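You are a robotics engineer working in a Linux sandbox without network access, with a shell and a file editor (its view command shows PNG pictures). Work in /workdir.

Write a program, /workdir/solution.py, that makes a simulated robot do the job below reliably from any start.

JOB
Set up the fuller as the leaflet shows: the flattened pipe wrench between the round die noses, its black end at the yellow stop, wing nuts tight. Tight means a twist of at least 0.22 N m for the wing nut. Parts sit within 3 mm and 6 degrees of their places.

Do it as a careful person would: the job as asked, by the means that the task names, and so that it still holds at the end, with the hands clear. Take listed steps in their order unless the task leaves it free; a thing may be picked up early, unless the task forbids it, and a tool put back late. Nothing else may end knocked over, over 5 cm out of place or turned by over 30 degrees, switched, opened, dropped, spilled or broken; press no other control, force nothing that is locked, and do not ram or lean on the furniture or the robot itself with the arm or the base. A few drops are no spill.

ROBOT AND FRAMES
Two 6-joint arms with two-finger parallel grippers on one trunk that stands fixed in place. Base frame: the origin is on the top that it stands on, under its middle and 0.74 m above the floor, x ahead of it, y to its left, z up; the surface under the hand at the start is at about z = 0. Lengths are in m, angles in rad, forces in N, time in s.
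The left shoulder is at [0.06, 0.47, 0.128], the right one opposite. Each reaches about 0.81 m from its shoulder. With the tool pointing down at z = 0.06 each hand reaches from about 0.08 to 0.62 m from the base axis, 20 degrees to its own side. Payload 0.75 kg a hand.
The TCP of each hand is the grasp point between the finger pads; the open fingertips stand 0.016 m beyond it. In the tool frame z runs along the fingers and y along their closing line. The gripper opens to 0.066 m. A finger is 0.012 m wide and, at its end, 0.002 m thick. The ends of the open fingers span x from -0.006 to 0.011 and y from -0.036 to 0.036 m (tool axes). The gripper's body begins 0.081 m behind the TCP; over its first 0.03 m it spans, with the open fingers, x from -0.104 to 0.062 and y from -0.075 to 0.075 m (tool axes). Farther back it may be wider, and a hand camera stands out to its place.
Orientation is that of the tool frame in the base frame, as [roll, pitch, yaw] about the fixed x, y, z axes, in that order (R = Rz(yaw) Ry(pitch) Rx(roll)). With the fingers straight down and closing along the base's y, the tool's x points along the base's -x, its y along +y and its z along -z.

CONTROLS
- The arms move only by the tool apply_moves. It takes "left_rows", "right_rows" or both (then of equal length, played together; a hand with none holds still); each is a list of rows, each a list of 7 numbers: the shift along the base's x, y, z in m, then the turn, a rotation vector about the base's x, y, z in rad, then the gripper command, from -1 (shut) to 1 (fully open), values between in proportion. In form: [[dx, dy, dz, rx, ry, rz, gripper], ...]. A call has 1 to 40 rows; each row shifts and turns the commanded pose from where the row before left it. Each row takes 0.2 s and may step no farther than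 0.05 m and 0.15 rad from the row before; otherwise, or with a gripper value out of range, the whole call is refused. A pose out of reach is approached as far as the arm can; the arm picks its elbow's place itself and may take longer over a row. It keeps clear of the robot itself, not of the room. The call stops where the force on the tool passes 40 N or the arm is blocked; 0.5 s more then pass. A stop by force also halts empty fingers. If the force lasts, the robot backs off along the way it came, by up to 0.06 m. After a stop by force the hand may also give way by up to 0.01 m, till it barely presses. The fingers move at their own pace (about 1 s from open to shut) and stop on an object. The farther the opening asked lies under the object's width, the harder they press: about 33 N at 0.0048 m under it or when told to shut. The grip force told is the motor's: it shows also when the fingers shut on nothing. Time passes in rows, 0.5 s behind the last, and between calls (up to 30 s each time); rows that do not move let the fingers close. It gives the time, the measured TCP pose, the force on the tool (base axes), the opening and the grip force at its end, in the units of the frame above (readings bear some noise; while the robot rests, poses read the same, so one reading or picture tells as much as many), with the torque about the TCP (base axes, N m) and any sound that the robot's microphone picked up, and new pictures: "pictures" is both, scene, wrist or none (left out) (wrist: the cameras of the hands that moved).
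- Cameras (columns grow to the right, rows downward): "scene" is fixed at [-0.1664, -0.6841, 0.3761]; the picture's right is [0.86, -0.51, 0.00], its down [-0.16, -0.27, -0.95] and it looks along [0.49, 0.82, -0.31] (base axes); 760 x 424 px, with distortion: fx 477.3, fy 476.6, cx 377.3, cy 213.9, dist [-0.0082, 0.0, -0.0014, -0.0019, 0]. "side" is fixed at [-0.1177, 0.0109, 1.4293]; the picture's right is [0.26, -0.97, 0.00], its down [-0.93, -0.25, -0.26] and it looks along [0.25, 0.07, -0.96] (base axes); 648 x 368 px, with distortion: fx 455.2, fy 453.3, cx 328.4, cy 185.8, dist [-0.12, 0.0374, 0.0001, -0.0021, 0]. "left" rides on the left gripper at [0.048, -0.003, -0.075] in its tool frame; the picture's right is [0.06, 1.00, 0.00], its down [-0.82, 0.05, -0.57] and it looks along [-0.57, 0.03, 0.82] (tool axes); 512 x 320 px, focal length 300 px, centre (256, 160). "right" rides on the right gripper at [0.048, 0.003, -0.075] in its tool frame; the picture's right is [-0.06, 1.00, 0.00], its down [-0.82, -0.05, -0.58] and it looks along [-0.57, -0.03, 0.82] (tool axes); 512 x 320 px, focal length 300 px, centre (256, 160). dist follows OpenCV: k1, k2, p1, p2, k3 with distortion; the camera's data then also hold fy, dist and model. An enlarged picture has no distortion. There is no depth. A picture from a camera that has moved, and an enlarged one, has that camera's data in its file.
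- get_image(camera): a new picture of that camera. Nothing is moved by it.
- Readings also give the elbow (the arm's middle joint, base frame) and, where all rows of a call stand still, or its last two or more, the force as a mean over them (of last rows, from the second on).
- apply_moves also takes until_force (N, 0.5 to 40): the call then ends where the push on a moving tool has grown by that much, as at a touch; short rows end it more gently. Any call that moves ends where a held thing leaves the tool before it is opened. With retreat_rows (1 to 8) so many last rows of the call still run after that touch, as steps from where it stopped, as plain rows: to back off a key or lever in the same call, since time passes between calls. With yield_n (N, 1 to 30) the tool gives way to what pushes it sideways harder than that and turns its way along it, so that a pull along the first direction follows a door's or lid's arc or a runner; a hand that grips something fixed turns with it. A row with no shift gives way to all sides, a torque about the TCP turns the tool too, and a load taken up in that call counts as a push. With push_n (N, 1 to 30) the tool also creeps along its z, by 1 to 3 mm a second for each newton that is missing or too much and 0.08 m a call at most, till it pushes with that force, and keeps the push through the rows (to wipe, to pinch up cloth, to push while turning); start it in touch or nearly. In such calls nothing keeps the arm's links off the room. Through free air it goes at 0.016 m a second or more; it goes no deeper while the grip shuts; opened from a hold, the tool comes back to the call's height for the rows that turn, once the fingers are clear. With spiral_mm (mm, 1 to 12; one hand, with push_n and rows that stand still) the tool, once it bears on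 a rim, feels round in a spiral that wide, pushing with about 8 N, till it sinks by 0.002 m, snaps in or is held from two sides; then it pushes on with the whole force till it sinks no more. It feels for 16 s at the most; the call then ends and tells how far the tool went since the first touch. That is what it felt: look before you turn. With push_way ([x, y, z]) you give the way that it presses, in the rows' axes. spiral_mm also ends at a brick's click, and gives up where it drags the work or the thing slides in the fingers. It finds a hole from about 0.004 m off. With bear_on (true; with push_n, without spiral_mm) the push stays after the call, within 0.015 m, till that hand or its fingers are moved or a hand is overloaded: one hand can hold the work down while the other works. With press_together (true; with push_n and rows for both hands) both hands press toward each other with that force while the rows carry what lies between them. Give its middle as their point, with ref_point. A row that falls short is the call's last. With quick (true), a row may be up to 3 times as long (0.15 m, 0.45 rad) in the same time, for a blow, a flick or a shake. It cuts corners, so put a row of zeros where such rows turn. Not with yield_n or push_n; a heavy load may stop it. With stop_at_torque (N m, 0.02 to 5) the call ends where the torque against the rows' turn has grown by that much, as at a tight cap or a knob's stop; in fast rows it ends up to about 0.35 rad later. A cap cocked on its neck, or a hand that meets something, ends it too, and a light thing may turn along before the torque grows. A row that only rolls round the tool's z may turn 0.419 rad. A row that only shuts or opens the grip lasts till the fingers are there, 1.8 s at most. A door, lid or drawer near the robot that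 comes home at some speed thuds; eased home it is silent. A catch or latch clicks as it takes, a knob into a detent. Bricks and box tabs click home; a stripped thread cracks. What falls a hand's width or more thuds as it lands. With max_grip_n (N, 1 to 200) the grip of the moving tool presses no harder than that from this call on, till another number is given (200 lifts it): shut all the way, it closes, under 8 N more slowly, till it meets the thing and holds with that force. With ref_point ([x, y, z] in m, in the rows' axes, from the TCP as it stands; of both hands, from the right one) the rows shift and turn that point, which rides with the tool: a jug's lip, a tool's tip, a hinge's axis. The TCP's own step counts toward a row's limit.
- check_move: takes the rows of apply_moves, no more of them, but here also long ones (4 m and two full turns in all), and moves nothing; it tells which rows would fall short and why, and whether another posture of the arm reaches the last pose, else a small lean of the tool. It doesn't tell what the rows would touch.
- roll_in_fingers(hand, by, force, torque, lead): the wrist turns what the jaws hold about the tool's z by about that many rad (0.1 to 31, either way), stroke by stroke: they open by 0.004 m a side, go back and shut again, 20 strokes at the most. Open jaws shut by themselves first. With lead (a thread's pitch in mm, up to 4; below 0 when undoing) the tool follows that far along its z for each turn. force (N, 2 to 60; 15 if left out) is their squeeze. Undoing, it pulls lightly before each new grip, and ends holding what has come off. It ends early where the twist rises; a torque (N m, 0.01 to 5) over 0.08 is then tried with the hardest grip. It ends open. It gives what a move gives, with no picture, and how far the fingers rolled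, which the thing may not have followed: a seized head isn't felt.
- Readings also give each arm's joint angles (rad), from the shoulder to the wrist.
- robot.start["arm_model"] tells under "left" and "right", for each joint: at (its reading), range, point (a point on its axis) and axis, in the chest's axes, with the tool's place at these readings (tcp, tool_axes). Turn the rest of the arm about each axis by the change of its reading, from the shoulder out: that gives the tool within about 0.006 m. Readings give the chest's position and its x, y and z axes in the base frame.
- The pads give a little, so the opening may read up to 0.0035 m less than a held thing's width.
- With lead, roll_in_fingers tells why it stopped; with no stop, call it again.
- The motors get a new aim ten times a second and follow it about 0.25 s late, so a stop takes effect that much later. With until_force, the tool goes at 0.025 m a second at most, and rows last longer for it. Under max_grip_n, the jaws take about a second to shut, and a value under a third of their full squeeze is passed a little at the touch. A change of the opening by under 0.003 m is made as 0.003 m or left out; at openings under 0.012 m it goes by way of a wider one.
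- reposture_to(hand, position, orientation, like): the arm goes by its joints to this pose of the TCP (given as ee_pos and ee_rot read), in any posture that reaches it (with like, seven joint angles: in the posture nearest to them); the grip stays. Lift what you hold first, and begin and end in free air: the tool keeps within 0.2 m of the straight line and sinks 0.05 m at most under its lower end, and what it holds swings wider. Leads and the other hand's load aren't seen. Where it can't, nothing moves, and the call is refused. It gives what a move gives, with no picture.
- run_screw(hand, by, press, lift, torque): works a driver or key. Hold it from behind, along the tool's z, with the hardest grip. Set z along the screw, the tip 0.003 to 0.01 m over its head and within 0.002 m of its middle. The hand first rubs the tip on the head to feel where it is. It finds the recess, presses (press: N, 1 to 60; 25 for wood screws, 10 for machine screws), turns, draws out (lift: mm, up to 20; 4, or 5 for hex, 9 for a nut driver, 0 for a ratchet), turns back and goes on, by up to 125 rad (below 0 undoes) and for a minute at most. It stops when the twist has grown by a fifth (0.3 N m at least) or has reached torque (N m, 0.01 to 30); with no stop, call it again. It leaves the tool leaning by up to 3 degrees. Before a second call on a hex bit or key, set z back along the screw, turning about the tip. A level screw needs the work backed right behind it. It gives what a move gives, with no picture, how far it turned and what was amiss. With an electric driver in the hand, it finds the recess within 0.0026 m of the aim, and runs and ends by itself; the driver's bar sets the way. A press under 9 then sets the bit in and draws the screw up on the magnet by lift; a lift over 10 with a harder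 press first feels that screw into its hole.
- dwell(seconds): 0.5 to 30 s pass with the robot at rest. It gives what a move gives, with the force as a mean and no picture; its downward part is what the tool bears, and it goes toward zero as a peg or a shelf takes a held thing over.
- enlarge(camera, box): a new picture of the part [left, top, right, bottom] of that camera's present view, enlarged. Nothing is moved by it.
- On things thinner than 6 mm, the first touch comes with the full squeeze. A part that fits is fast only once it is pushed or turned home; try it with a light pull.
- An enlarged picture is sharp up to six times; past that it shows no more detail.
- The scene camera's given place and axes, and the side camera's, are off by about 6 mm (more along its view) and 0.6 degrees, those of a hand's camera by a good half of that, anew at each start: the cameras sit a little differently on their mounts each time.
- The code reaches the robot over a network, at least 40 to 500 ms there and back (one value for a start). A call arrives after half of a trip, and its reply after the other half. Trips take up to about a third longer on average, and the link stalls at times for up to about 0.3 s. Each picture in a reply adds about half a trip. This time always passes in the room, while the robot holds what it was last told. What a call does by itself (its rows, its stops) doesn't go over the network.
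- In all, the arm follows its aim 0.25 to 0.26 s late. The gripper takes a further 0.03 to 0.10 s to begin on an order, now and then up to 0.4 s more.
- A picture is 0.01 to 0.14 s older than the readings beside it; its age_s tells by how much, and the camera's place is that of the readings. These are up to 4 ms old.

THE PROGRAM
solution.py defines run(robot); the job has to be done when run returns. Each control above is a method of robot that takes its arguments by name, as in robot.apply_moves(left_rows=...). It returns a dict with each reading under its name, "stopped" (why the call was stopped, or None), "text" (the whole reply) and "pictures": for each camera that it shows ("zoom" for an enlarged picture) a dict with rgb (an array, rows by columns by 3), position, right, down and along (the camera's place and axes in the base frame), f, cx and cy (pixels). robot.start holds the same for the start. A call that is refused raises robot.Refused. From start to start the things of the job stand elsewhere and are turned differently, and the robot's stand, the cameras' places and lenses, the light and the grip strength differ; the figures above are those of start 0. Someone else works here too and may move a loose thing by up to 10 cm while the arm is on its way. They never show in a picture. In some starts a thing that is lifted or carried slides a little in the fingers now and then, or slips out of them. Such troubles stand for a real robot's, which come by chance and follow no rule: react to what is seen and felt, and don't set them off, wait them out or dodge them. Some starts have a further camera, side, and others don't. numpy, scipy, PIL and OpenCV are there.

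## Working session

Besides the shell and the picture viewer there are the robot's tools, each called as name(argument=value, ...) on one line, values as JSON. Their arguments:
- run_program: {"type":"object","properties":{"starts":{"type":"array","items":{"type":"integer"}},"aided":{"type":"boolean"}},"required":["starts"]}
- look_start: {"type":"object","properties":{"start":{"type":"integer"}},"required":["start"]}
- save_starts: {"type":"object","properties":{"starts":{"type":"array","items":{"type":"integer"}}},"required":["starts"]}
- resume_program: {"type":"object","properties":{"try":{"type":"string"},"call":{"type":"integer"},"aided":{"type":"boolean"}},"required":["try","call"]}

Start 0 reads:
t: 0.0
left_ee_pos: [0.3261, 0.1367, 0.2483]
left_ee_rot: [3.124, -0.014, 3.136]
left_ft_force: [0.5, -0.4, -0.3]
left_moment: [-0.03, -0.01, 0.02]
left_width: 0.066
left_grip_force: 0.1
left_joint angles: [0.897, 0.258, 0.0, 1.161, 0.0, 1.745, 0.892]
left_elbow: [0.144, 0.365, 0.403]
right_ee_pos: [0.3347, -0.1099, 0.2696]
right_ee_rot: [-3.124, -0.016, -3.135]
right_ft_force: [0.0, 0.4, 0.3]
right_moment: [-0.03, -0.01, -0.02]
right_width: 0.066
right_grip_force: 0.0
right_joint angles: [0.92, 0.398, 0.0, 0.878, 0.002, 1.892, 0.911]
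right_elbow: [0.1638, -0.334, 0.3819]
chest position: [0.0, -0.0001, 0.1281]
chest axes: [[1.0, -0.0002, 0.0], [0.0002, 1.0, 0.0], [0.0, 0.0, 1.0]]
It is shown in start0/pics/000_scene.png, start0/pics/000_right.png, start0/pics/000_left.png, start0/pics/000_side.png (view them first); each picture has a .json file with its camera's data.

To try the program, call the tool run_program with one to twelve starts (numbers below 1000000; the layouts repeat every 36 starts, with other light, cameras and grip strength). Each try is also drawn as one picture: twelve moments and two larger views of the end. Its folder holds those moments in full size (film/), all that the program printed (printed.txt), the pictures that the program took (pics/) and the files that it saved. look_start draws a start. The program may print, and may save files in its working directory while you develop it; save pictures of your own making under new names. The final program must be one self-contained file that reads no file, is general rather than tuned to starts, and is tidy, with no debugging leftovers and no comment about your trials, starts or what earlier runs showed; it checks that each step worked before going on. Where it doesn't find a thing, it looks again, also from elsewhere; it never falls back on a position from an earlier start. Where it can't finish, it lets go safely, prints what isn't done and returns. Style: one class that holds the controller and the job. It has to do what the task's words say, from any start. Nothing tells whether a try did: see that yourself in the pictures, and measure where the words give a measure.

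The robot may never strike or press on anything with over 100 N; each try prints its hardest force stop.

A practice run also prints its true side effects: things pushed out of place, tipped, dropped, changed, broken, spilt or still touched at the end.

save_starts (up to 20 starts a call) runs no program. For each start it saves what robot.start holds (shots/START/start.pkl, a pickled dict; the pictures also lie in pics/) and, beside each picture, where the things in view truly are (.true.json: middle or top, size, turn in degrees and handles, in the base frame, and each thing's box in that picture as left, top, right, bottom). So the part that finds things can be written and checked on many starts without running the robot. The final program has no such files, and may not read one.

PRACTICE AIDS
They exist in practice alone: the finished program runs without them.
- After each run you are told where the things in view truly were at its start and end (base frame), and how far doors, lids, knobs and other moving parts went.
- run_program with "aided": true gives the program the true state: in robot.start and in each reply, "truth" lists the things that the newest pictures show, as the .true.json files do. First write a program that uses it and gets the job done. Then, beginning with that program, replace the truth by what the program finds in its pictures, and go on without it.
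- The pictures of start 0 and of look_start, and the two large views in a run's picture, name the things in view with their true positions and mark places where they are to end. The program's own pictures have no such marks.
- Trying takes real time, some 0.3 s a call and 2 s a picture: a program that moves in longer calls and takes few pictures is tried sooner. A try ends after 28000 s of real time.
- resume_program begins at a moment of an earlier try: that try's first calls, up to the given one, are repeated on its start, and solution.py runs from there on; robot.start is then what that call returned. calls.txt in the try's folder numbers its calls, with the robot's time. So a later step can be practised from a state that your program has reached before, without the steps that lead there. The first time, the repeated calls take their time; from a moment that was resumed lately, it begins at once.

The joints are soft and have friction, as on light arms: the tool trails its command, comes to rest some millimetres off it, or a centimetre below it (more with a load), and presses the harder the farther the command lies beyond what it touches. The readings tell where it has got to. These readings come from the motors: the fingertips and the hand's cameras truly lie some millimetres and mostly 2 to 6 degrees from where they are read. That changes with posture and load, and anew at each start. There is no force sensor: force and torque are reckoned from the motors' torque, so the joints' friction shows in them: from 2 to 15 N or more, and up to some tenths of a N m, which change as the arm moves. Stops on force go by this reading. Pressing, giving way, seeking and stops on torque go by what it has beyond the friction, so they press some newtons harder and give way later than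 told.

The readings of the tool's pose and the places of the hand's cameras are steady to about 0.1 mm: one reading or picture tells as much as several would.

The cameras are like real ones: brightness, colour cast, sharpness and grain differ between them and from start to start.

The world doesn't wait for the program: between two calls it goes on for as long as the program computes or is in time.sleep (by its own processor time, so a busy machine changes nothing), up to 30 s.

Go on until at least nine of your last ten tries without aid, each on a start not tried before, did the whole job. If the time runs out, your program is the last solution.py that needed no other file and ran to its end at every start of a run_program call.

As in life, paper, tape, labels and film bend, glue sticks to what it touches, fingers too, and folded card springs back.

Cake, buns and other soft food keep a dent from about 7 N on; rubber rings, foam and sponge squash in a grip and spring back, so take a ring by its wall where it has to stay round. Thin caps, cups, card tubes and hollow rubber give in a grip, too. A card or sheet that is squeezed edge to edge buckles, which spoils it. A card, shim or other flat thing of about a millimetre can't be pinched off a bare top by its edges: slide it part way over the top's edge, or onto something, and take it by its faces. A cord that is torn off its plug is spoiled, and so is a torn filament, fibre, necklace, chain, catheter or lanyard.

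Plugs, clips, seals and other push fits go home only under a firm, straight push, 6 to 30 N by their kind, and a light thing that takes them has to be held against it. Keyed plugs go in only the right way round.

```bash
cd /workdir; ls -laR . | head -50; for f in start0/pics/*.json; do echo $f; cat $f; echo; done; nproc; free -g; python3 -c "import cv2, scipy, numpy; print(cv2.__version__, scipy.__version__, numpy.__version__)"
```

```text
.:
total 16
drwxr-xr-x  4 agent agent 4096 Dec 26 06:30 .
drwxr-xr-x 22 root  root  4096 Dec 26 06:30 ..
drwxr-xr-x  2 agent agent 4096 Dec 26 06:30 pics
drwxr-xr-x  3 agent agent 4096 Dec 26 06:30 start0

./pics:
total 8
drwxr-xr-x 2 agent agent 4096 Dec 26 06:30 .
drwxr-xr-x 4 agent agent 4096 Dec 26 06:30 ..

./start0:
total 12
drwxr-xr-x 3 agent agent 4096 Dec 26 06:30 .
drwxr-xr-x 4 agent agent 4096 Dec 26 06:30 ..
drwxr-xr-x 2 agent agent 4096 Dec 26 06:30 pics

./start0/pics:
total 1140
drwxr-xr-x 2 agent agent   4096 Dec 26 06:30 .
drwxr-xr-x 3 agent agent   4096 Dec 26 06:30 ..
-rw-r--r-- 1 agent agent    196 Jan  1  1970 000_left.json
-rw-r--r-- 1 agent agent 217435 Jan  1  1970 000_left.png
-rw-r--r-- 1 agent agent    200 Jan  1  1970 000_right.json
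-rw-r--r-- 1 agent agent 202067 Jan  1  1970 000_right.png
-rw-r--r-- 1 agent agent    276 Jan  1  1970 000_scene.json
-rw-r--r-- 1 agent agent 413244 Jan  1  1970 000_scene.png
-rw-r--r-- 1 agent agent    275 Jan  1  1970 000_side.json
-rw-r--r-- 1 agent agent 301322 Jan  1  1970 000_side.png
start0/pics/000_left.json
{"position": [0.2793, 0.1334, 0.3234], "right": [-0.0558, 0.9982, 0.019], "down": [0.8253, 0.0354, 0.5635], "along": [0.5619, 0.0471, -0.8259], "f": 300.3, "cx": 256.0, "cy": 160.0, "age_s": 0.03}
start0/pics/000_right.json
{"position": [0.2881, -0.1065, 0.3441], "right": [0.0511, 0.9986, -0.0184], "down": [0.8262, -0.0318, 0.5626], "along": [0.5612, -0.044, -0.8265], "f": 300.3, "cx": 256.0, "cy": 160.0, "age_s": 0.043}
start0/pics/000_scene.json
{"position": [-0.1664, -0.6841, 0.3761], "right": [0.8591, -0.5118, 0.0], "down": [-0.1585, -0.266, -0.9509], "along": [0.4866, 0.8169, -0.3096], "f": 477.3, "cx": 377.3, "cy": 213.9, "fy": 476.6, "dist": [-0.0082, 0.0, -0.0014, -0.0019, 0], "model": "radial", "age_s": 0.069}
start0/pics/000_side.json
{"position": [-0.1177, 0.0109, 1.4293], "right": [0.261, -0.9653, 0.0], "down": [-0.9313, -0.2518, -0.2633], "along": [0.2542, 0.0687, -0.9647], "f": 455.2, "cx": 328.4, "cy": 185.8, "fy": 453.3, "dist": [-0.12, 0.0374, 0.0001, -0.0021, 0], "model": "radial", "age_s": 0.071}
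2
               total        used        free      shared  buff/cache   available
Mem:               3           0           3           0           0           3
Swap:              0           0           0
4.12.0 1.16.1 2.3.5
```

View /workdir/start0/pics/000_scene.png

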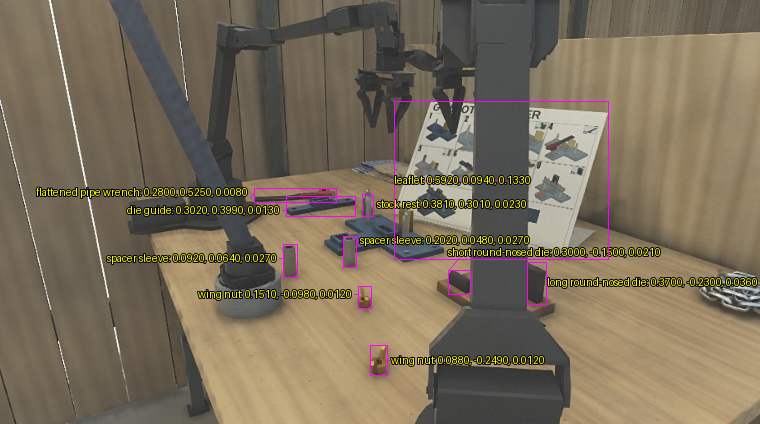

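View /workdir/start0/pics/000_right.png

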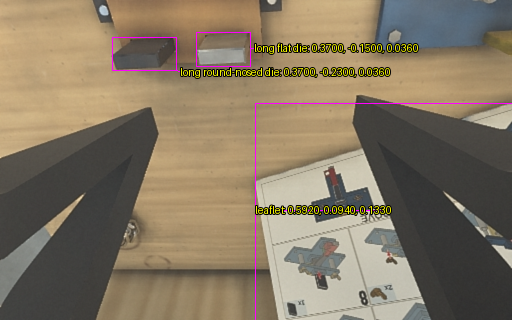

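View /workdir/start0/pics/000_left.png

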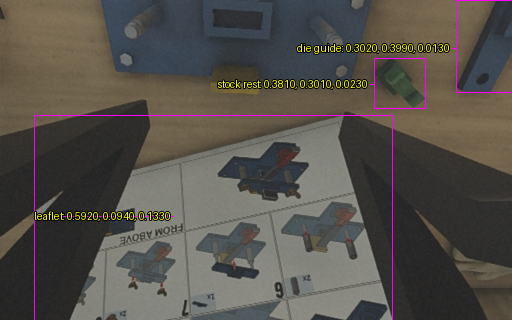

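View /workdir/start0/pics/000_side.png

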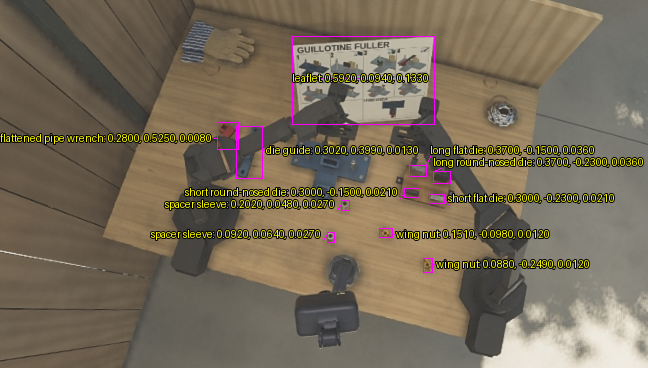

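save_starts(starts=[0,1,2,3,4,5,6,7,8,9,10,11,12,13,14,15,16,17,18,19])

```text
shots/0: start.pkl, pics/000_scene.true.json, pics/000_right.true.json, pics/000_left.true.json, pics/000_side.true.json
shots/1: start.pkl, pics/000_scene.true.json, pics/000_right.true.json, pics/000_left.true.json, pics/000_side.true.json
shots/2: start.pkl, pics/000_scene.true.json, pics/000_right.true.json, pics/000_left.true.json, pics/000_side.true.json
shots/3: start.pkl, pics/000_scene.true.json, pics/000_right.true.json, pics/000_left.true.json, pics/000_side.true.json
shots/4: start.pkl, pics/000_scene.true.json, pics/000_right.true.json, pics/000_left.true.json, pics/000_side.true.json
shots/5: start.pkl, pics/000_scene.true.json, pics/000_right.true.json, pics/000_left.true.json, pics/000_side.true.json
shots/6: start.pkl, pics/000_scene.true.json, pics/000_right.true.json, pics/000_left.true.json, pics/000_side.true.json
shots/7: start.pkl, pics/000_scene.true.json, pics/000_right.true.json, pics/000_left.true.json, pics/000_side.true.json
shots/8: start.pkl, pics/000_scene.true.json, pics/000_right.true.json, pics/000_left.true.json, pics/000_side.true.json
shots/9: start.pkl, pics/000_scene.true.json, pics/000_right.true.json, pics/000_left.true.json, pics/000_side.true.json
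shots/10: start.pkl, pics/000_scene.true.json, pics/000_right.true.json, pics/000_left.true.json, pics/000_side.true.json
shots/11: start.pkl, pics/000_scene.true.json, pics/000_right.true.json, pics/000_left.true.json, pics/000_side.true.json
shots/12: start.pkl, pics/000_scene.true.json, pics/000_right.true.json, pics/000_left.true.json, pics/000_side.true.json
shots/13: start.pkl, pics/000_scene.true.json, pics/000_right.true.json, pics/000_left.true.json, pics/000_side.true.json
shots/14: start.pkl, pics/000_scene.true.json, pics/000_right.true.json, pics/000_left.true.json, pics/000_side.true.json
shots/15: start.pkl, pics/000_scene.true.json, pics/000_right.true.json, pics/000_left.true.json, pics/000_side.true.json
shots/16: start.pkl, pics/000_scene.true.json, pics/000_right.true.json, pics/000_left.true.json, pics/000_side.true.json
shots/17: start.pkl, pics/000_scene.true.json, pics/000_right.true.json, pics/000_left.true.json, pics/000_side.true.json
shots/18: start.pkl, pics/000_scene.true.json, pics/000_right.true.json, pics/000_left.true.json, pics/000_side.true.json
shots/19: start.pkl, pics/000_scene.true.json, pics/000_right.true.json, pics/000_left.true.json, pics/000_side.true.json
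```

save_starts(starts=[20,21,22,23,24,25,26,27,28,29,30,31,32,33,34,35])

```text
shots/20: start.pkl, pics/000_scene.true.json, pics/000_right.true.json, pics/000_left.true.json, pics/000_side.true.json
shots/21: start.pkl, pics/000_scene.true.json, pics/000_right.true.json, pics/000_left.true.json, pics/000_side.true.json
shots/22: start.pkl, pics/000_scene.true.json, pics/000_right.true.json, pics/000_left.true.json, pics/000_side.true.json
shots/23: start.pkl, pics/000_scene.true.json, pics/000_right.true.json, pics/000_left.true.json, pics/000_side.true.json
shots/24: start.pkl, pics/000_scene.true.json, pics/000_right.true.json, pics/000_left.true.json, pics/000_side.true.json
shots/25: start.pkl, pics/000_scene.true.json, pics/000_right.true.json, pics/000_left.true.json, pics/000_side.true.json
shots/26: start.pkl, pics/000_scene.true.json, pics/000_right.true.json, pics/000_left.true.json, pics/000_side.true.json
shots/27: start.pkl, pics/000_scene.true.json, pics/000_right.true.json, pics/000_left.true.json, pics/000_side.true.json
shots/28: start.pkl, pics/000_scene.true.json, pics/000_right.true.json, pics/000_left.true.json, pics/000_side.true.json
shots/29: start.pkl, pics/000_scene.true.json, pics/000_right.true.json, pics/000_left.true.json, pics/000_side.true.json
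shots/30: start.pkl, pics/000_scene.true.json, pics/000_right.true.json, pics/000_left.true.json, pics/000_side.true.json
shots/31: start.pkl, pics/000_scene.true.json, pics/000_right.true.json, pics/000_left.true.json, pics/000_side.true.json
shots/32: start.pkl, pics/000_scene.true.json, pics/000_right.true.json, pics/000_left.true.json, pics/000_side.true.json
shots/33: start.pkl, pics/000_scene.true.json, pics/000_right.true.json, pics/000_left.true.json, pics/000_side.true.json
shots/34: start.pkl, pics/000_scene.true.json, pics/000_right.true.json, pics/000_left.true.json, pics/000_side.true.json
shots/35: start.pkl, pics/000_scene.true.json, pics/000_right.true.json, pics/000_left.true.json, pics/000_side.true.json
```

```bash
cd /workdir; ls shots/0/pics; for f in shots/0/pics/*.true.json; do echo $f; cat $f; echo; done; python3 -c "
import pickle
d=pickle.load(open('shots/0/start.pkl','rb'))
for k,v in d.items():
    if k=='pictures':
        for c,p in v.items(): print(c,{kk:(vv.shape if hasattr(vv,'shape') and kk=='rgb' else vv) for kk,vv in p.items()})
    else: print(k,':',v)
"
```

```text
000_left.json
000_left.png
000_left.true.json
000_right.json
000_right.png
000_right.true.json
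000_scene.json
000_scene.png
000_scene.true.json
000_side.json
000_side.png
000_side.true.json
shots/0/pics/000_left.true.json
{"time_s": 0.0, "things": [{"name": "short round-nosed die", "centre": [0.3, -0.15, 0.021], "size": [0.044, 0.014, 0.034], "yaw": -90.0, "tilt": 0, "foot_top_z": [0.004, 0.038]}, {"name": "stock rest", "centre": [0.381, 0.301, 0.023], "size": [0.042, 0.024, 0.046], "yaw": -128.0, "tilt": 0, "foot_top_z": [0.0, 0.046], "box": [374, 58, 425, 108]}, {"name": "flattened pipe wrench", "centre": [0.28, 0.525, 0.008], "size": [0.049, 0.218, 0.016], "yaw": 69.0, "tilt": 0, "foot_top_z": [0.0, 0.016]}, {"name": "die guide", "centre": [0.302, 0.399, 0.013], "size": [0.18, 0.034, 0.026], "yaw": 1.0, "tilt": 0, "foot_top_z": [0.0, 0.026], "box": [456, 0, 512, 92]}, {"name": "long round-nosed die", "centre": [0.37, -0.23, 0.036], "size": [0.044, 0.014, 0.064], "yaw": -90.0, "tilt": 0, "foot_top_z": [0.004, 0.068]}, {"name": "spacer sleeve", "centre": [0.092, 0.064, 0.027], "size": [0.022, 0.022, 0.054], "yaw": 73.0, "tilt": 0, "foot_top_z": [0.0, 0.054]}, {"name": "spacer sleeve", "centre": [0.202, 0.048, 0.027], "size": [0.022, 0.022, 0.054], "yaw": 167.0, "tilt": 0, "foot_top_z": [0.0, 0.054]}, {"name": "wing nut", "centre": [0.151, -0.098, 0.012], "size": [0.044, 0.021, 0.024], "yaw": -108.0, "tilt": 0, "foot_top_z": [0.0, 0.024]}, {"name": "wing nut", "centre": [0.088, -0.249, 0.012], "size": [0.044, 0.021, 0.024], "yaw": 37.0, "tilt": 0, "foot_top_z": [0.0, 0.024]}, {"name": "long flat die", "centre": [0.37, -0.15, 0.036], "size": [0.044, 0.014, 0.064], "yaw": -90.0, "tilt": 0, "foot_top_z": [0.004, 0.068]}, {"name": "short flat die", "centre": [0.3, -0.23, 0.021], "size": [0.044, 0.014, 0.034], "yaw": -90.0, "tilt": 0, "foot_top_z": [0.004, 0.038]}, {"name":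 "leaflet", "centre": [0.592, 0.094, 0.133], "size": [0.42, 0.193, 0.265], "yaw": -70.0, "tilt": 0, "foot_top_z": [0.0, 0.265], "box": [34, 115, 392, 320]}]}
shots/0/pics/000_right.true.json
{"time_s": 0.0, "things": [{"name": "short round-nosed die", "centre": [0.3, -0.15, 0.021], "size": [0.044, 0.014, 0.034], "yaw": -90.0, "tilt": 0, "foot_top_z": [0.004, 0.038]}, {"name": "stock rest", "centre": [0.381, 0.301, 0.023], "size": [0.042, 0.024, 0.046], "yaw": -128.0, "tilt": 0, "foot_top_z": [0.0, 0.046]}, {"name": "flattened pipe wrench", "centre": [0.28, 0.525, 0.008], "size": [0.049, 0.218, 0.016], "yaw": 69.0, "tilt": 0, "foot_top_z": [0.0, 0.016]}, {"name": "die guide", "centre": [0.302, 0.399, 0.013], "size": [0.18, 0.034, 0.026], "yaw": 1.0, "tilt": 0, "foot_top_z": [0.0, 0.026]}, {"name": "long round-nosed die", "centre": [0.37, -0.23, 0.036], "size": [0.044, 0.014, 0.064], "yaw": -90.0, "tilt": 0, "foot_top_z": [0.004, 0.068], "box": [112, 37, 176, 70]}, {"name": "spacer sleeve", "centre": [0.092, 0.064, 0.027], "size": [0.022, 0.022, 0.054], "yaw": 73.0, "tilt": 0, "foot_top_z": [0.0, 0.054]}, {"name": "spacer sleeve", "centre": [0.202, 0.048, 0.027], "size": [0.022, 0.022, 0.054], "yaw": 167.0, "tilt": 0, "foot_top_z": [0.0, 0.054]}, {"name": "wing nut", "centre": [0.151, -0.098, 0.012], "size": [0.044, 0.021, 0.024], "yaw": -108.0, "tilt": 0, "foot_top_z": [0.0, 0.024]}, {"name": "wing nut", "centre": [0.088, -0.249, 0.012], "size": [0.044, 0.021, 0.024], "yaw": 37.0, "tilt": 0, "foot_top_z": [0.0, 0.024]}, {"name": "long flat die", "centre": [0.37, -0.15, 0.036], "size": [0.044, 0.014, 0.064], "yaw": -90.0, "tilt": 0, "foot_top_z": [0.004, 0.068], "box": [196, 32, 250, 66]}, {"name": "short flat die", "centre": [0.3, -0.23, 0.021], "size": [0.044, 0.014, 0.034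], "yaw": -90.0, "tilt": 0, "foot_top_z": [0.004, 0.038]}, {"name": "leaflet", "centre": [0.592, 0.094, 0.133], "size": [0.42, 0.193, 0.265], "yaw": -70.0, "tilt": 0, "foot_top_z": [0.0, 0.265], "box": [255, 103, 512, 320]}]}
shots/0/pics/000_scene.true.json
{"time_s": 0.0, "things": [{"name": "short round-nosed die", "centre": [0.3, -0.15, 0.021], "size": [0.044, 0.014, 0.034], "yaw": -90.0, "tilt": 0, "foot_top_z": [0.004, 0.038], "box": [448, 270, 470, 294]}, {"name": "stock rest", "centre": [0.381, 0.301, 0.023], "size": [0.042, 0.024, 0.046], "yaw": -128.0, "tilt": 0, "foot_top_z": [0.0, 0.046], "box": [362, 194, 373, 216]}, {"name": "flattened pipe wrench", "centre": [0.28, 0.525, 0.008], "size": [0.049, 0.218, 0.016], "yaw": 69.0, "tilt": 0, "foot_top_z": [0.0, 0.016], "box": [254, 188, 336, 202]}, {"name": "die guide", "centre": [0.302, 0.399, 0.013], "size": [0.18, 0.034, 0.026], "yaw": 1.0, "tilt": 0, "foot_top_z": [0.0, 0.026], "box": [286, 196, 355, 216]}, {"name": "long round-nosed die", "centre": [0.37, -0.23, 0.036], "size": [0.044, 0.014, 0.064], "yaw": -90.0, "tilt": 0, "foot_top_z": [0.004, 0.068], "box": [527, 262, 546, 304]}, {"name": "spacer sleeve", "centre": [0.092, 0.064, 0.027], "size": [0.022, 0.022, 0.054], "yaw": 73.0, "tilt": 0, "foot_top_z": [0.0, 0.054], "box": [283, 244, 297, 277]}, {"name": "spacer sleeve", "centre": [0.202, 0.048, 0.027], "size": [0.022, 0.022, 0.054], "yaw": 167.0, "tilt": 0, "foot_top_z": [0.0, 0.054], "box": [343, 236, 356, 267]}, {"name": "wing nut", "centre": [0.151, -0.098, 0.012], "size": [0.044, 0.021, 0.024], "yaw": -108.0, "tilt": 0, "foot_top_z": [0.0, 0.024], "box": [358, 286, 371, 308]}, {"name": "wing nut", "centre": [0.088, -0.249, 0.012], "size": [0.044, 0.021, 0.024], "yaw": 37.0, "tilt": 0, "foot_top_z":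 [0.0, 0.024], "box": [370, 345, 387, 375]}, {"name": "long flat die", "centre": [0.37, -0.15, 0.036], "size": [0.044, 0.014, 0.064], "yaw": -90.0, "tilt": 0, "foot_top_z": [0.004, 0.068]}, {"name": "short flat die", "centre": [0.3, -0.23, 0.021], "size": [0.044, 0.014, 0.034], "yaw": -90.0, "tilt": 0, "foot_top_z": [0.004, 0.038]}, {"name": "leaflet", "centre": [0.592, 0.094, 0.133], "size": [0.42, 0.193, 0.265], "yaw": -70.0, "tilt": 0, "foot_top_z": [0.0, 0.265], "box": [394, 101, 608, 259]}]}
shots/0/pics/000_side.true.json
{"time_s": 0.0, "things": [{"name": "short round-nosed die", "centre": [0.3, -0.15, 0.021], "size": [0.044, 0.014, 0.034], "yaw": -90.0, "tilt": 0, "foot_top_z": [0.004, 0.038], "box": [404, 188, 419, 197]}, {"name": "stock rest", "centre": [0.381, 0.301, 0.023], "size": [0.042, 0.024, 0.046], "yaw": -128.0, "tilt": 0, "foot_top_z": [0.0, 0.046]}, {"name": "flattened pipe wrench", "centre": [0.28, 0.525, 0.008], "size": [0.049, 0.218, 0.016], "yaw": 69.0, "tilt": 0, "foot_top_z": [0.0, 0.016], "box": [217, 122, 238, 149]}, {"name": "die guide", "centre": [0.302, 0.399, 0.013], "size": [0.18, 0.034, 0.026], "yaw": 1.0, "tilt": 0, "foot_top_z": [0.0, 0.026], "box": [236, 126, 262, 178]}, {"name": "long round-nosed die", "centre": [0.37, -0.23, 0.036], "size": [0.044, 0.014, 0.064], "yaw": -90.0, "tilt": 0, "foot_top_z": [0.004, 0.068], "box": [433, 171, 450, 183]}, {"name": "spacer sleeve", "centre": [0.092, 0.064, 0.027], "size": [0.022, 0.022, 0.054], "yaw": 73.0, "tilt": 0, "foot_top_z": [0.0, 0.054], "box": [327, 232, 334, 242]}, {"name": "spacer sleeve", "centre": [0.202, 0.048, 0.027], "size": [0.022, 0.022, 0.054], "yaw": 167.0, "tilt": 0, "foot_top_z": [0.0, 0.054], "box": [341, 200, 349, 210]}, {"name": "wing nut", "centre": [0.151, -0.098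, 0.012], "size": [0.044, 0.021, 0.024], "yaw": -108.0, "tilt": 0, "foot_top_z": [0.0, 0.024], "box": [379, 228, 392, 237]}, {"name": "wing nut", "centre": [0.088, -0.249, 0.012], "size": [0.044, 0.021, 0.024], "yaw": 37.0, "tilt": 0, "foot_top_z": [0.0, 0.024], "box": [423, 258, 432, 272]}, {"name": "long flat die", "centre": [0.37, -0.15, 0.036], "size": [0.044, 0.014, 0.064], "yaw": -90.0, "tilt": 0, "foot_top_z": [0.004, 0.068], "box": [409, 165, 426, 176]}, {"name": "short flat die", "centre": [0.3, -0.23, 0.021], "size": [0.044, 0.014, 0.034], "yaw": -90.0, "tilt": 0, "foot_top_z": [0.004, 0.038], "box": [429, 194, 444, 203]}, {"name": "leaflet", "centre": [0.592, 0.094, 0.133], "size": [0.42, 0.193, 0.265], "yaw": -70.0, "tilt": 0, "foot_top_z": [0.0, 0.265], "box": [292, 36, 434, 124]}]}
stopped : None
text : t: 0.0
left_ee_pos: [0.3261, 0.1367, 0.2483]
left_ee_rot: [3.124, -0.014, 3.136]
left_ft_force: [0.5, -0.4, -0.3]
left_moment: [-0.03, -0.01, 0.02]
left_width: 0.066
left_grip_force: 0.1
left_joint angles: [0.897, 0.258, 0.0, 1.161, 0.0, 1.745, 0.892]
left_elbow: [0.144, 0.365, 0.403]
right_ee_pos: [0.3347, -0.1099, 0.2696]
right_ee_rot: [-3.124, -0.016, -3.135]
right_ft_force: [0.0, 0.4, 0.3]
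right_moment: [-0.03, -0.01, -0.02]
right_width: 0.066
right_grip_force: 0.0
right_joint angles: [0.92, 0.398, 0.0, 0.878, 0.002, 1.892, 0.911]
right_elbow: [0.1638, -0.334, 0.3819]
chest position: [0.0, -0.0001, 0.1281]
chest axes: [[1.0, -0.0002, 0.0], [0.0002, 1.0, 0.0], [0.0, 0.0, 1.0]]
t : 0.0
left_ee_pos : [0.3261, 0.1367, 0.2483]
left_ee_rot : [3.124, -0.014, 3.136]
left_ft_force : [0.5, -0.4, -0.3]
left_moment : [-0.03, -0.01, 0.02]
left_width : 0.066
left_grip_force : 0.1
left_joint angles : [0.897, 0.258, 0.0, 1.161, 0.0, 1.745, 0.892]
left_elbow : [0.144, 0.365, 0.403]
right_ee_pos : [0.3347, -0.1099, 0.2696]
right_ee_rot : [-3.124, -0.016, -3.135]
right_ft_force : [0.0, 0.4, 0.3]
right_moment : [-0.03, -0.01, -0.02]
right_width : 0.066
right_grip_force : 0.0
right_joint angles : [0.92, 0.398, 0.0, 0.878, 0.002, 1.892, 0.911]
right_elbow : [0.1638, -0.334, 0.3819]
chest position : [0.0, -0.0001, 0.1281]
chest axes : [[1.0, -0.0002, 0.0], [0.0002, 1.0, 0.0], [0.0, 0.0, 1.0]]
scene {'position': array([-0.1664, -0.6841,  0.3761]), 'right': array([ 0.8591, -0.5118,  0.    ]), 'down': array([-0.1585, -0.266 , -0.9509]), 'along': array([ 0.4866,  0.8169, -0.3096]), 'f': 477.3, 'cx': 377.3, 'cy': 213.9, 'fy': 476.6, 'dist': array([-0.0082,  0.    , -0.0014, -0.0019,  0.    ]), 'model': 'radial', 'age_s': 0.069, 'rgb': (424, 760, 3)}
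right {'position': array([ 0.2881, -0.1065,  0.3441]), 'right': array([ 0.0511,  0.9986, -0.0184]), 'down': array([ 0.8262, -0.0318,  0.5626]), 'along': array([ 0.5612, -0.044 , -0.8265]), 'f': 300.3, 'cx': 256.0, 'cy': 160.0, 'age_s': 0.043, 'rgb': (320, 512, 3)}
left {'position': array([0.2793, 0.1334, 0.3234]), 'right': array([-0.0558,  0.9982,  0.019 ]), 'down': array([0.8253, 0.0354, 0.5635]), 'along': array([ 0.5619,  0.0471, -0.8259]), 'f': 300.3, 'cx': 256.0, 'cy': 160.0, 'age_s': 0.03, 'rgb': (320, 512, 3)}
side {'position': array([-0.1177,  0.0109,  1.4293]), 'right': array([ 0.261 , -0.9653,  0.    ]), 'down': array([-0.9313, -0.2518, -0.2633]), 'along': array([ 0.2542,  0.0687, -0.9647]), 'f': 455.2, 'cx': 328.4, 'cy': 185.8, 'fy': 453.3, 'dist': array([-1.20e-01,  3.74e-02,  1.00e-04, -2.10e-03,  0.00e+00]), 'model': 'radial', 'age_s': 0.071, 'rgb': (368, 648, 3)}
arm_model : {'left': {'at': [0.89727, 0.25883, 0.0, 1.16047, 0.0007, 1.74515, 0.89169], 'range': [[-3.05433, 3.05433], [-1.81514, 1.22173], [0.0, 0.0], [0.03491, 3.10669], [-3.05433, 3.05433], [-1.8326, 2.19911], [-3.05433, 3.05433]], 'point': [[0.06, 0.47, -0.048], [0.06, 0.47, 0.0], [0.06, 0.47, 0.0], [0.1438, 0.365, 0.2748], [0.2672, 0.2105, 0.305], [0.3288, 0.1332, 0.32], [0.3273, 0.135, 0.2153]], 'axis': [[0.0, 0.0, -1.0], [0.7816, 0.6238, 0.0], [0.0, 0.0, 0.0], [0.7816, 0.6238, 0.0], [-0.6167, 0.7726, -0.1508], [0.7816, 0.6237, -0.0007], [0.0149, -0.0175, 0.9997]], 'slides': [False, False, False, False, False, False, False], 'tcp': [0.3259, 0.1367, 0.1204], 'tool_axes': [[-0.9999, 0.0047, 0.0141], [0.0049, 0.9998, 0.0175], [-0.0141, 0.0175, -0.9997]]}, 'right': {'at': [0.91892, 0.39724, 0.0, 0.87703, 0.00175, 1.89124, 0.91089], 'range': [[-3.05433, 3.05433], [-1.81514, 1.22173], [0.0, 0.0], [0.03491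, 3.10669], [-3.05433, 3.05433], [-1.8326, 2.19911], [-3.05433, 3.05433]], 'point': [[0.06, -0.47, -0.048], [0.06, -0.47, 0.0], [0.06, -0.47, 0.0], [0.1637, -0.3341, 0.2536], [0.2798, -0.182, 0.3121], [0.3378, -0.106, 0.3413], [0.3361, -0.1079, 0.2366]], 'axis': [[0.0, 0.0, 1.0], [-0.795, 0.6066, 0.0], [0.0, 0.0, 0.0], [-0.795, 0.6066, 0.0], [0.5802, 0.7603, 0.2922], [-0.7953, 0.6062, 0.0017], [-0.0158, -0.018, -0.9997]], 'slides': [False, False, False, False, False, False, False], 'tcp': [0.3347, -0.1096, 0.1416], 'tool_axes': [[-0.9999, -0.0076, 0.0151], [-0.0079, 0.9998, -0.0178], [-0.015, -0.0179, -0.9997]]}}
```

```bash
cd /workdir; cat > /tmp/tab.py <<'E'
import json,pickle
for s in range(36):
    t=json.load(open(f'shots/{s}/pics/000_scene.true.json'))['things']
    d=pickle.load(open(f'shots/{s}/start.pkl','rb'))
    print(s, list(d['pictures']), d['left_ee_pos'], d['right_ee_pos'])
    print('   ', '; '.join(f"{x['name'][:12]} {x['centre'][0]:.3f},{x['centre'][1]:.3f},{x['yaw']:.0f}" for x in t))
E
python3 /tmp/tab.py
python3 - <<'E'
import cv2, numpy as np
for k in range(3):
    ims=[cv2.imread(f'/workdir/shots/{s}/pics/000_side.png') for s in range(k*12,k*12+12)]
    ims=[cv2.resize(i,(648,368)) for i in ims]
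    cv2.imwrite(f'/tmp/side{k}.png',np.vstack([np.hstack(ims[r*3:r*3+3]) for r in range(4)]))
    ims=[cv2.imread(f'/workdir/shots/{s}/pics/000_scene.png') for s in range(k*12,k*12+12)]
    ims=[cv2.resize(i,(648,368)) for i in ims]
    cv2.imwrite(f'/tmp/scene{k}.png',np.vstack([np.hstack(ims[r*3:r*3+3]) for r in range(4)]))
E
```

```text
0 ['scene', 'right', 'left', 'side'] [0.3261, 0.1367, 0.2483] [0.3347, -0.1099, 0.2696]
    short round- 0.300,-0.150,-90; stock rest 0.381,0.301,-128; flattened pi 0.280,0.525,69; die guide 0.302,0.399,1; long round-n 0.370,-0.230,-90; spacer sleev 0.092,0.064,73; spacer sleev 0.202,0.048,167; wing nut 0.151,-0.098,-108; wing nut 0.088,-0.249,37; long flat di 0.370,-0.150,-90; short flat d 0.300,-0.230,-90; leaflet 0.592,0.094,-70
1 ['scene', 'right', 'left', 'side'] [0.3966, 0.4711, 0.2964] [0.2791, -0.4177, 0.3049]
    short round- 0.250,-0.300,-90; stock rest 0.310,0.400,-91; flattened pi 0.118,0.290,-95; die guide 0.175,0.132,-175; long round-n 0.320,-0.380,-90; spacer sleev 0.253,-0.181,165; spacer sleev 0.231,-0.505,-21; wing nut 0.138,-0.198,-124; wing nut 0.083,-0.289,-104; short flat d 0.250,-0.380,-90; long flat di 0.320,-0.300,-90; work gloves 0.611,0.467,-90; leaflet 0.486,-0.085,-88
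2 ['scene', 'right', 'left', 'side'] [0.3966, 0.4716, 0.2951] [0.3334, -0.462, 0.3026]
    short round- 0.300,-0.350,-90; stock rest 0.193,-0.180,11; flattened pi 0.353,0.311,-87; die guide 0.213,0.191,-177; long round-n 0.370,-0.430,-90; spacer sleev 0.126,-0.333,56; spacer sleev 0.217,-0.116,-89; wing nut 0.266,-0.262,-56; wing nut 0.195,-0.459,-108; short flat d 0.300,-0.430,-90; long flat di 0.370,-0.350,-90; work gloves 0.661,0.417,-90
3 ['scene', 'right', 'left', 'side'] [0.396, 0.4681, 0.2745] [0.351, -0.4029, 0.2816]
    short round- 0.250,-0.300,-90; stock rest 0.163,0.035,-9; flattened pi 0.081,0.245,21; die guide 0.269,0.189,-23; long round-n 0.320,-0.380,-90; spacer sleev -0.060,-0.340,-139; spacer sleev 0.186,-0.080,62; wing nut 0.098,-0.276,-54; wing nut 0.193,-0.265,-94; long flat di 0.320,-0.300,-90; short flat d 0.250,-0.380,-90; work gloves 0.611,0.467,-90; chain 0.610,-0.545,-90; leaflet 0.492,-0.070,-90
4 ['scene', 'right', 'left', 'side'] [0.3001, 0.4697, 0.315] [0.2782, -0.3743, 0.3211]
    short round- 0.300,-0.250,-90; stock rest 0.262,0.363,-146; flattened pi 0.062,0.105,90; die guide 0.435,0.201,-85; long round-n 0.370,-0.330,-90; spacer sleev 0.353,-0.128,-176; spacer sleev 0.305,-0.134,-69; wing nut 0.143,-0.103,-95; wing nut 0.253,-0.317,-91; short flat d 0.300,-0.330,-90; long flat di 0.370,-0.250,-90
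5 ['scene', 'right', 'left', 'side'] [0.3968, 0.4703, 0.301] [0.3334, -0.4943, 0.3077]
    short round- 0.250,-0.300,-90; stock rest 0.063,0.220,165; flattened pi 0.196,0.333,81; die guide 0.424,0.205,134; long round-n 0.320,-0.380,-90; spacer sleev 0.367,-0.216,-119; spacer sleev 0.231,-0.102,106; wing nut 0.141,-0.284,-125; wing nut 0.153,-0.352,-139; short flat d 0.250,-0.380,-90; long flat di 0.320,-0.300,-90; work gloves 0.611,0.467,-90; chain 0.610,-0.545,-90
6 ['scene', 'right', 'left', 'side'] [0.2878, 0.0136, 0.2472] [0.2814, -0.3098, 0.3427]
    short round- 0.300,-0.300,-90; stock rest 0.178,0.074,49; flattened pi 0.420,0.320,-115; die guide 0.177,0.205,-16; long round-n 0.370,-0.380,-90; spacer sleev 0.530,-0.360,-50; spacer sleev 0.112,0.044,-9; wing nut 0.241,-0.203,-99; wing nut 0.205,-0.304,122; long flat di 0.370,-0.300,-90; short flat d 0.300,-0.380,-90; leaflet 0.640,-0.048,-97
7 ['scene', 'right', 'left', 'side'] [0.3952, 0.4697, 0.2424] [0.3038, -0.3327, 0.25]
    short round- 0.300,-0.350,-90; stock rest 0.138,-0.033,-77; flattened pi 0.203,0.302,-110; die guide 0.240,0.108,34; long round-n 0.370,-0.430,-90; spacer sleev 0.439,-0.296,45; spacer sleev 0.144,-0.093,-114; wing nut 0.211,-0.288,-93; wing nut 0.162,-0.335,-105; long flat di 0.370,-0.350,-90; short flat d 0.300,-0.430,-90; work gloves 0.661,0.417,-90
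8 ['scene', 'right', 'left', 'side'] [0.2655, 0.1162, 0.285] [0.3272, -0.1306, 0.2694]
    short round- 0.300,-0.200,-90; stock rest 0.167,0.177,-89; flattened pi 0.215,0.487,-22; die guide 0.416,0.265,-84; long round-n 0.370,-0.280,-90; spacer sleev 0.112,-0.021,91; spacer sleev 0.255,0.191,-177; wing nut 0.101,-0.126,-165; wing nut 0.228,-0.238,-66; long flat di 0.370,-0.200,-90; short flat d 0.300,-0.280,-90
9 ['scene', 'right', 'left', 'side'] [0.3001, 0.4699, 0.3211] [0.2995, -0.2926, 0.3258]
    short round- 0.300,-0.300,-90; stock rest 0.420,0.159,141; flattened pi 0.306,0.355,-165; die guide 0.148,0.098,-113; long round-n 0.370,-0.380,-90; spacer sleev 0.214,-0.474,85; spacer sleev 0.492,-0.343,-75; wing nut 0.131,-0.159,-106; wing nut 0.117,-0.293,118; long flat di 0.370,-0.300,-90; short flat d 0.300,-0.380,-90; leaflet 0.582,-0.091,-94
10 ['scene', 'right', 'left', 'side'] [0.3248, 0.1407, 0.2484] [0.3054, -0.1771, 0.2489]
    short round- 0.250,-0.200,-90; stock rest 0.102,0.133,110; flattened pi 0.289,0.341,-70; die guide 0.336,0.539,-153; long round-n 0.320,-0.280,-90; spacer sleev 0.201,-0.030,33; spacer sleev 0.280,0.247,-102; wing nut 0.096,-0.189,-116; wing nut 0.134,-0.285,-100; long flat di 0.320,-0.200,-90; short flat d 0.250,-0.280,-90; leaflet 0.520,-0.034,-89
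11 ['scene', 'right', 'left', 'side'] [0.3503, 0.0497, 0.2473] [0.3947, -0.3187, 0.2496]
    short round- 0.300,-0.250,-90; stock rest 0.327,0.227,-63; flattened pi 0.216,0.398,-34; die guide 0.179,0.196,5; long round-n 0.370,-0.330,-90; spacer sleev 0.139,-0.303,74; spacer sleev 0.199,-0.085,-48; wing nut 0.130,-0.124,26; wing nut 0.154,-0.246,-57; long flat di 0.370,-0.250,-90; short flat d 0.300,-0.330,-90; leaflet 0.602,0.007,-75; chain 0.660,-0.495,-90
12 ['scene', 'right', 'left', 'side'] [0.3961, 0.4681, 0.2682] [0.3182, -0.4755, 0.275]
    short round- 0.300,-0.350,-90; stock rest 0.438,0.165,-100; flattened pi 0.094,0.158,119; die guide 0.453,-0.055,87; long round-n 0.370,-0.430,-90; spacer sleev 0.064,-0.121,-28; spacer sleev 0.257,-0.206,-75; wing nut 0.082,-0.261,-99; wing nut 0.168,-0.361,-52; short flat d 0.300,-0.430,-90; long flat di 0.370,-0.350,-90; work gloves 0.661,0.417,-90; chain 0.660,-0.595,-90
13 ['scene', 'right', 'left', 'side'] [0.3955, 0.4702, 0.2427] [0.3224, -0.3535, 0.2502]
    short round- 0.300,-0.300,-90; stock rest 0.253,-0.099,-70; flattened pi 0.265,0.318,-108; die guide 0.138,0.051,-79; long round-n 0.370,-0.380,-90; spacer sleev 0.138,-0.352,7; spacer sleev 0.390,-0.209,-133; wing nut 0.098,-0.240,-97; wing nut 0.228,-0.372,-74; long flat di 0.370,-0.300,-90; short flat d 0.300,-0.380,-90; work gloves 0.661,0.467,-90
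14 ['scene', 'right', 'left', 'side'] [0.342, 0.0853, 0.2475] [0.2992, -0.1884, 0.2496]
    short round- 0.300,-0.200,-90; stock rest 0.433,0.144,101; flattened pi 0.424,0.458,33; die guide 0.200,0.263,-73; long round-n 0.370,-0.280,-90; spacer sleev 0.119,0.067,52; spacer sleev 0.088,-0.215,-95; wing nut 0.129,-0.152,69; wing nut 0.187,-0.257,-103; long flat di 0.370,-0.200,-90; short flat d 0.300,-0.280,-90; leaflet 0.605,0.068,-97
15 ['scene', 'right', 'left', 'side'] [0.3344, 0.1126, 0.248] [0.3155, -0.1575, 0.2488]
    short round- 0.300,-0.200,-90; stock rest 0.363,0.379,159; flattened pi 0.292,0.479,-70; die guide 0.388,0.251,156; long round-n 0.370,-0.280,-90; spacer sleev 0.260,0.273,-144; spacer sleev 0.304,-0.091,56; wing nut 0.127,-0.074,-66; wing nut 0.154,-0.250,179; long flat di 0.370,-0.200,-90; short flat d 0.300,-0.280,-90; leaflet 0.610,-0.045,-95
16 ['scene', 'right', 'left', 'side'] [0.2871, 0.0282, 0.2471] [0.311, -0.3499, 0.3353]
    short round- 0.250,-0.250,-90; stock rest 0.213,-0.114,178; flattened pi 0.360,0.313,41; die guide 0.091,0.281,-13; long round-n 0.320,-0.330,-90; spacer sleev 0.136,-0.108,-72; spacer sleev 0.394,-0.135,-28; wing nut 0.069,-0.236,-127; wing nut 0.144,-0.253,-114; long flat di 0.320,-0.250,-90; short flat d 0.250,-0.330,-90; leaflet 0.604,0.101,-84
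17 ['scene', 'right', 'left', 'side'] [0.3101, 0.1702, 0.2489] [0.3226, -0.1415, 0.2486]
    short round- 0.300,-0.150,-90; stock rest 0.200,0.216,-131; flattened pi 0.326,0.540,120; die guide 0.095,0.204,125; long round-n 0.370,-0.230,-90; spacer sleev 0.448,0.000,-125; spacer sleev 0.200,-0.076,-79; wing nut 0.086,-0.044,-92; wing nut 0.134,-0.132,-179; long flat di 0.370,-0.150,-90; short flat d 0.300,-0.230,-90; leaflet 0.648,0.164,-97
18 ['scene', 'right', 'left', 'side'] [0.3964, 0.4686, 0.2766] [0.3015, -0.4191, 0.2827]
    short round- 0.250,-0.300,-90; stock rest 0.008,0.119,9; flattened pi 0.153,0.316,-93; die guide 0.214,0.112,-120; long round-n 0.320,-0.380,-90; spacer sleev 0.323,0.162,-126; spacer sleev -0.008,-0.321,16; wing nut 0.117,-0.250,-36; wing nut 0.144,-0.316,-115; short flat d 0.250,-0.380,-90; long flat di 0.320,-0.300,-90; work gloves 0.611,0.467,-90; chain 0.610,-0.545,-90
19 ['scene', 'right', 'left', 'side'] [0.3497, 0.0479, 0.2447] [0.2872, -0.2071, 0.2791]
    short round- 0.300,-0.250,-90; stock rest 0.172,-0.084,-137; flattened pi 0.253,0.311,-116; die guide 0.151,0.053,50; long round-n 0.370,-0.330,-90; spacer sleev 0.453,-0.369,97; spacer sleev 0.426,-0.084,-40; wing nut 0.234,-0.219,-75; wing nut 0.166,-0.196,-128; long flat di 0.370,-0.250,-90; short flat d 0.300,-0.330,-90; leaflet 0.616,0.068,-71
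20 ['scene', 'right', 'left', 'side'] [0.3002, 0.4705, 0.3215] [0.291, -0.3013, 0.3263]
    short round- 0.300,-0.250,-90; stock rest 0.302,0.293,-115; flattened pi 0.270,0.401,-106; die guide 0.453,0.234,-68; long round-n 0.370,-0.330,-90; spacer sleev 0.300,-0.142,30; spacer sleev 0.264,-0.228,-143; wing nut 0.116,-0.186,-73; wing nut 0.201,-0.325,-88; long flat di 0.370,-0.250,-90; short flat d 0.300,-0.330,-90
21 ['scene', 'right', 'left', 'side'] [0.396, 0.4699, 0.2701] [0.3606, -0.4725, 0.2772]
    short round- 0.250,-0.300,-90; stock rest 0.204,0.146,159; flattened pi 0.163,0.322,127; die guide 0.051,0.126,9; long round-n 0.320,-0.380,-90; spacer sleev 0.136,-0.180,-15; spacer sleev 0.228,-0.479,-50; wing nut 0.074,-0.226,65; wing nut 0.133,-0.290,-96; short flat d 0.250,-0.380,-90; long flat di 0.320,-0.300,-90; work gloves 0.611,0.467,-90; chain 0.610,-0.545,-90
22 ['scene', 'right', 'left', 'side'] [0.2805, 0.0698, 0.2916] [0.2817, -0.2143, 0.2987]
    short round- 0.300,-0.250,-90; stock rest 0.119,0.018,126; flattened pi 0.200,0.300,58; die guide 0.389,0.304,-77; long round-n 0.370,-0.330,-90; spacer sleev 0.340,-0.133,167; spacer sleev 0.413,0.112,87; wing nut 0.132,-0.172,-119; wing nut 0.192,-0.226,-58; long flat di 0.370,-0.250,-90; short flat d 0.300,-0.330,-90; leaflet 0.581,0.029,-81
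23 ['scene', 'right', 'left', 'side'] [0.3476, 0.0628, 0.2474] [0.3448, -0.2363, 0.2497]
    short round- 0.250,-0.200,-90; stock rest 0.353,0.350,-144; flattened pi 0.328,0.455,89; die guide 0.050,0.155,84; long round-n 0.320,-0.280,-90; spacer sleev 0.389,-0.034,153; spacer sleev 0.149,-0.106,-123; wing nut 0.082,-0.072,-106; wing nut 0.070,-0.164,-118; long flat di 0.320,-0.200,-90; short flat d 0.250,-0.280,-90; leaflet 0.569,0.092,-82; chain 0.610,-0.445,-90
24 ['scene', 'right', 'left', 'side'] [0.2854, 0.0412, 0.2724] [0.3051, -0.1774, 0.249]
    short round- 0.300,-0.250,-90; stock rest 0.143,-0.002,-101; flattened pi 0.303,0.431,73; die guide 0.317,0.251,158; long round-n 0.370,-0.330,-90; spacer sleev 0.107,-0.201,173; spacer sleev 0.146,0.229,-89; wing nut 0.290,-0.164,-111; wing nut 0.172,-0.357,167; long flat di 0.370,-0.250,-90; short flat d 0.300,-0.330,-90; leaflet 0.640,0.035,-97
25 ['scene', 'right', 'left', 'side'] [0.3952, 0.4699, 0.2425] [0.3934, -0.4169, 0.25]
    short round- 0.300,-0.250,-90; stock rest 0.232,0.118,178; flattened pi 0.150,0.256,29; die guide 0.362,0.427,-128; long round-n 0.370,-0.330,-90; spacer sleev 0.190,0.000,20; spacer sleev 0.245,-0.119,-8; wing nut 0.090,-0.198,-107; wing nut 0.139,-0.308,47; short flat d 0.300,-0.330,-90; long flat di 0.370,-0.250,-90; work gloves 0.661,0.517,-90; chain 0.660,-0.495,-90
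26 ['scene', 'right', 'left', 'side'] [0.3965, 0.4686, 0.2931] [0.3146, -0.395, 0.3]
    short round- 0.300,-0.250,-90; stock rest 0.283,0.297,87; flattened pi 0.285,0.414,64; die guide 0.383,0.231,126; long round-n 0.370,-0.330,-90; spacer sleev 0.351,-0.169,12; spacer sleev 0.117,-0.332,-21; wing nut 0.264,-0.124,139; wing nut 0.112,-0.268,-75; short flat d 0.300,-0.330,-90; long flat di 0.370,-0.250,-90; work gloves 0.661,0.517,-90
27 ['scene', 'right', 'left', 'side'] [0.3004, 0.4697, 0.3142] [0.2952, -0.3865, 0.3196]
    short round- 0.250,-0.300,-90; stock rest 0.199,0.155,167; flattened pi 0.105,0.328,101; die guide 0.325,0.152,129; long round-n 0.320,-0.380,-90; spacer sleev 0.127,-0.219,89; spacer sleev 0.181,0.037,-65; wing nut 0.067,-0.239,-53; wing nut 0.083,-0.336,-95; long flat di 0.320,-0.300,-90; short flat d 0.250,-0.380,-90; work gloves 0.611,0.467,-90
28 ['scene', 'right', 'left', 'side'] [0.2877, 0.0154, 0.2471] [0.4283, -0.4056, 0.2496]
    short round- 0.300,-0.250,-90; stock rest 0.447,0.100,48; flattened pi 0.229,0.396,-58; die guide 0.366,0.230,24; long round-n 0.370,-0.330,-90; spacer sleev 0.390,-0.148,111; spacer sleev 0.213,-0.081,-63; wing nut 0.289,-0.163,-101; wing nut 0.112,-0.315,-122; long flat di 0.370,-0.250,-90; short flat d 0.300,-0.330,-90; chain 0.660,-0.495,-90; leaflet 0.647,-0.086,-91
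29 ['scene', 'right', 'left', 'side'] [0.3004, 0.4708, 0.3141] [0.2914, -0.3007, 0.3197]
    short round- 0.300,-0.250,-90; stock rest 0.408,0.203,-7; flattened pi 0.227,0.334,130; die guide 0.138,0.094,-97; long round-n 0.370,-0.330,-90; spacer sleev 0.216,0.185,96; spacer sleev 0.174,-0.199,-75; wing nut 0.122,-0.185,58; wing nut 0.136,-0.298,-69; long flat di 0.370,-0.250,-90; short flat d 0.300,-0.330,-90; leaflet 0.577,-0.088,-88
30 ['scene', 'right', 'left', 'side'] [0.3288, 0.1299, 0.2481] [0.3149, -0.1584, 0.2492]
    short round- 0.250,-0.200,-90; stock rest 0.238,-0.085,-131; flattened pi 0.410,0.347,-11; die guide -0.037,0.259,-10; long round-n 0.320,-0.280,-90; spacer sleev 0.431,0.108,71; spacer sleev 0.407,0.162,151; wing nut 0.155,-0.217,3; wing nut 0.054,-0.156,-108; long flat di 0.320,-0.200,-90; short flat d 0.250,-0.280,-90; leaflet 0.577,0.111,-88
31 ['scene', 'right', 'left', 'side'] [0.397, 0.4715, 0.2948] [0.3494, -0.4766, 0.3013]
    short round- 0.300,-0.250,-90; stock rest 0.155,0.062,-146; flattened pi 0.151,0.311,112; die guide 0.420,0.251,108; long round-n 0.370,-0.330,-90; spacer sleev 0.376,-0.158,93; spacer sleev 0.081,-0.246,64; wing nut 0.186,-0.183,-125; wing nut 0.168,-0.277,-72; short flat d 0.300,-0.330,-90; long flat di 0.370,-0.250,-90; work gloves 0.661,0.517,-90; chain 0.660,-0.495,-90
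32 ['scene', 'right', 'left', 'side'] [0.2874, 0.024, 0.2472] [0.2777, -0.2194, 0.3284]
    short round- 0.300,-0.250,-90; stock rest 0.426,0.041,49; flattened pi 0.327,0.430,-89; die guide 0.351,0.234,44; long round-n 0.370,-0.330,-90; spacer sleev 0.490,-0.002,-10; spacer sleev 0.213,-0.116,-72; wing nut 0.241,-0.239,-101; wing nut 0.130,-0.348,-58; long flat di 0.370,-0.250,-90; short flat d 0.300,-0.330,-90; leaflet 0.667,-0.098,-91
33 ['scene', 'right', 'left', 'side'] [0.3968, 0.4687, 0.3001] [0.3294, -0.3265, 0.3064]
    short round- 0.300,-0.250,-90; stock rest 0.158,0.185,168; flattened pi 0.347,0.376,-72; die guide 0.415,0.157,118; long round-n 0.370,-0.330,-90; spacer sleev 0.162,-0.094,179; spacer sleev 0.077,-0.308,149; wing nut 0.174,-0.226,-114; wing nut 0.243,-0.339,-79; long flat di 0.370,-0.250,-90; short flat d 0.300,-0.330,-90; work gloves 0.661,0.517,-90
34 ['scene', 'right', 'left', 'side'] [0.3954, 0.4714, 0.2432] [0.3266, -0.3043, 0.2502]
    short round- 0.300,-0.250,-90; stock rest 0.172,-0.027,161; flattened pi 0.281,0.419,-71; die guide 0.340,0.252,-131; long round-n 0.370,-0.330,-90; spacer sleev 0.122,0.085,-97; spacer sleev 0.233,-0.287,-95; wing nut 0.206,-0.154,-99; wing nut 0.237,-0.227,-37; long flat di 0.370,-0.250,-90; short flat d 0.300,-0.330,-90; work gloves 0.661,0.517,-90; chain 0.660,-0.495,-90
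35 ['scene', 'right', 'left', 'side'] [0.3449, 0.0748, 0.2474] [0.2836, -0.212, 0.2929]
    short round- 0.300,-0.250,-90; stock rest 0.301,0.190,-8; flattened pi 0.375,0.328,-52; die guide 0.178,0.334,-139; long round-n 0.370,-0.330,-90; spacer sleev 0.096,-0.229,-129; spacer sleev 0.191,0.193,73; wing nut 0.279,-0.150,164; wing nut 0.137,-0.334,-99; long flat di 0.370,-0.250,-90; short flat d 0.300,-0.330,-90; leaflet 0.677,-0.023,-89
```

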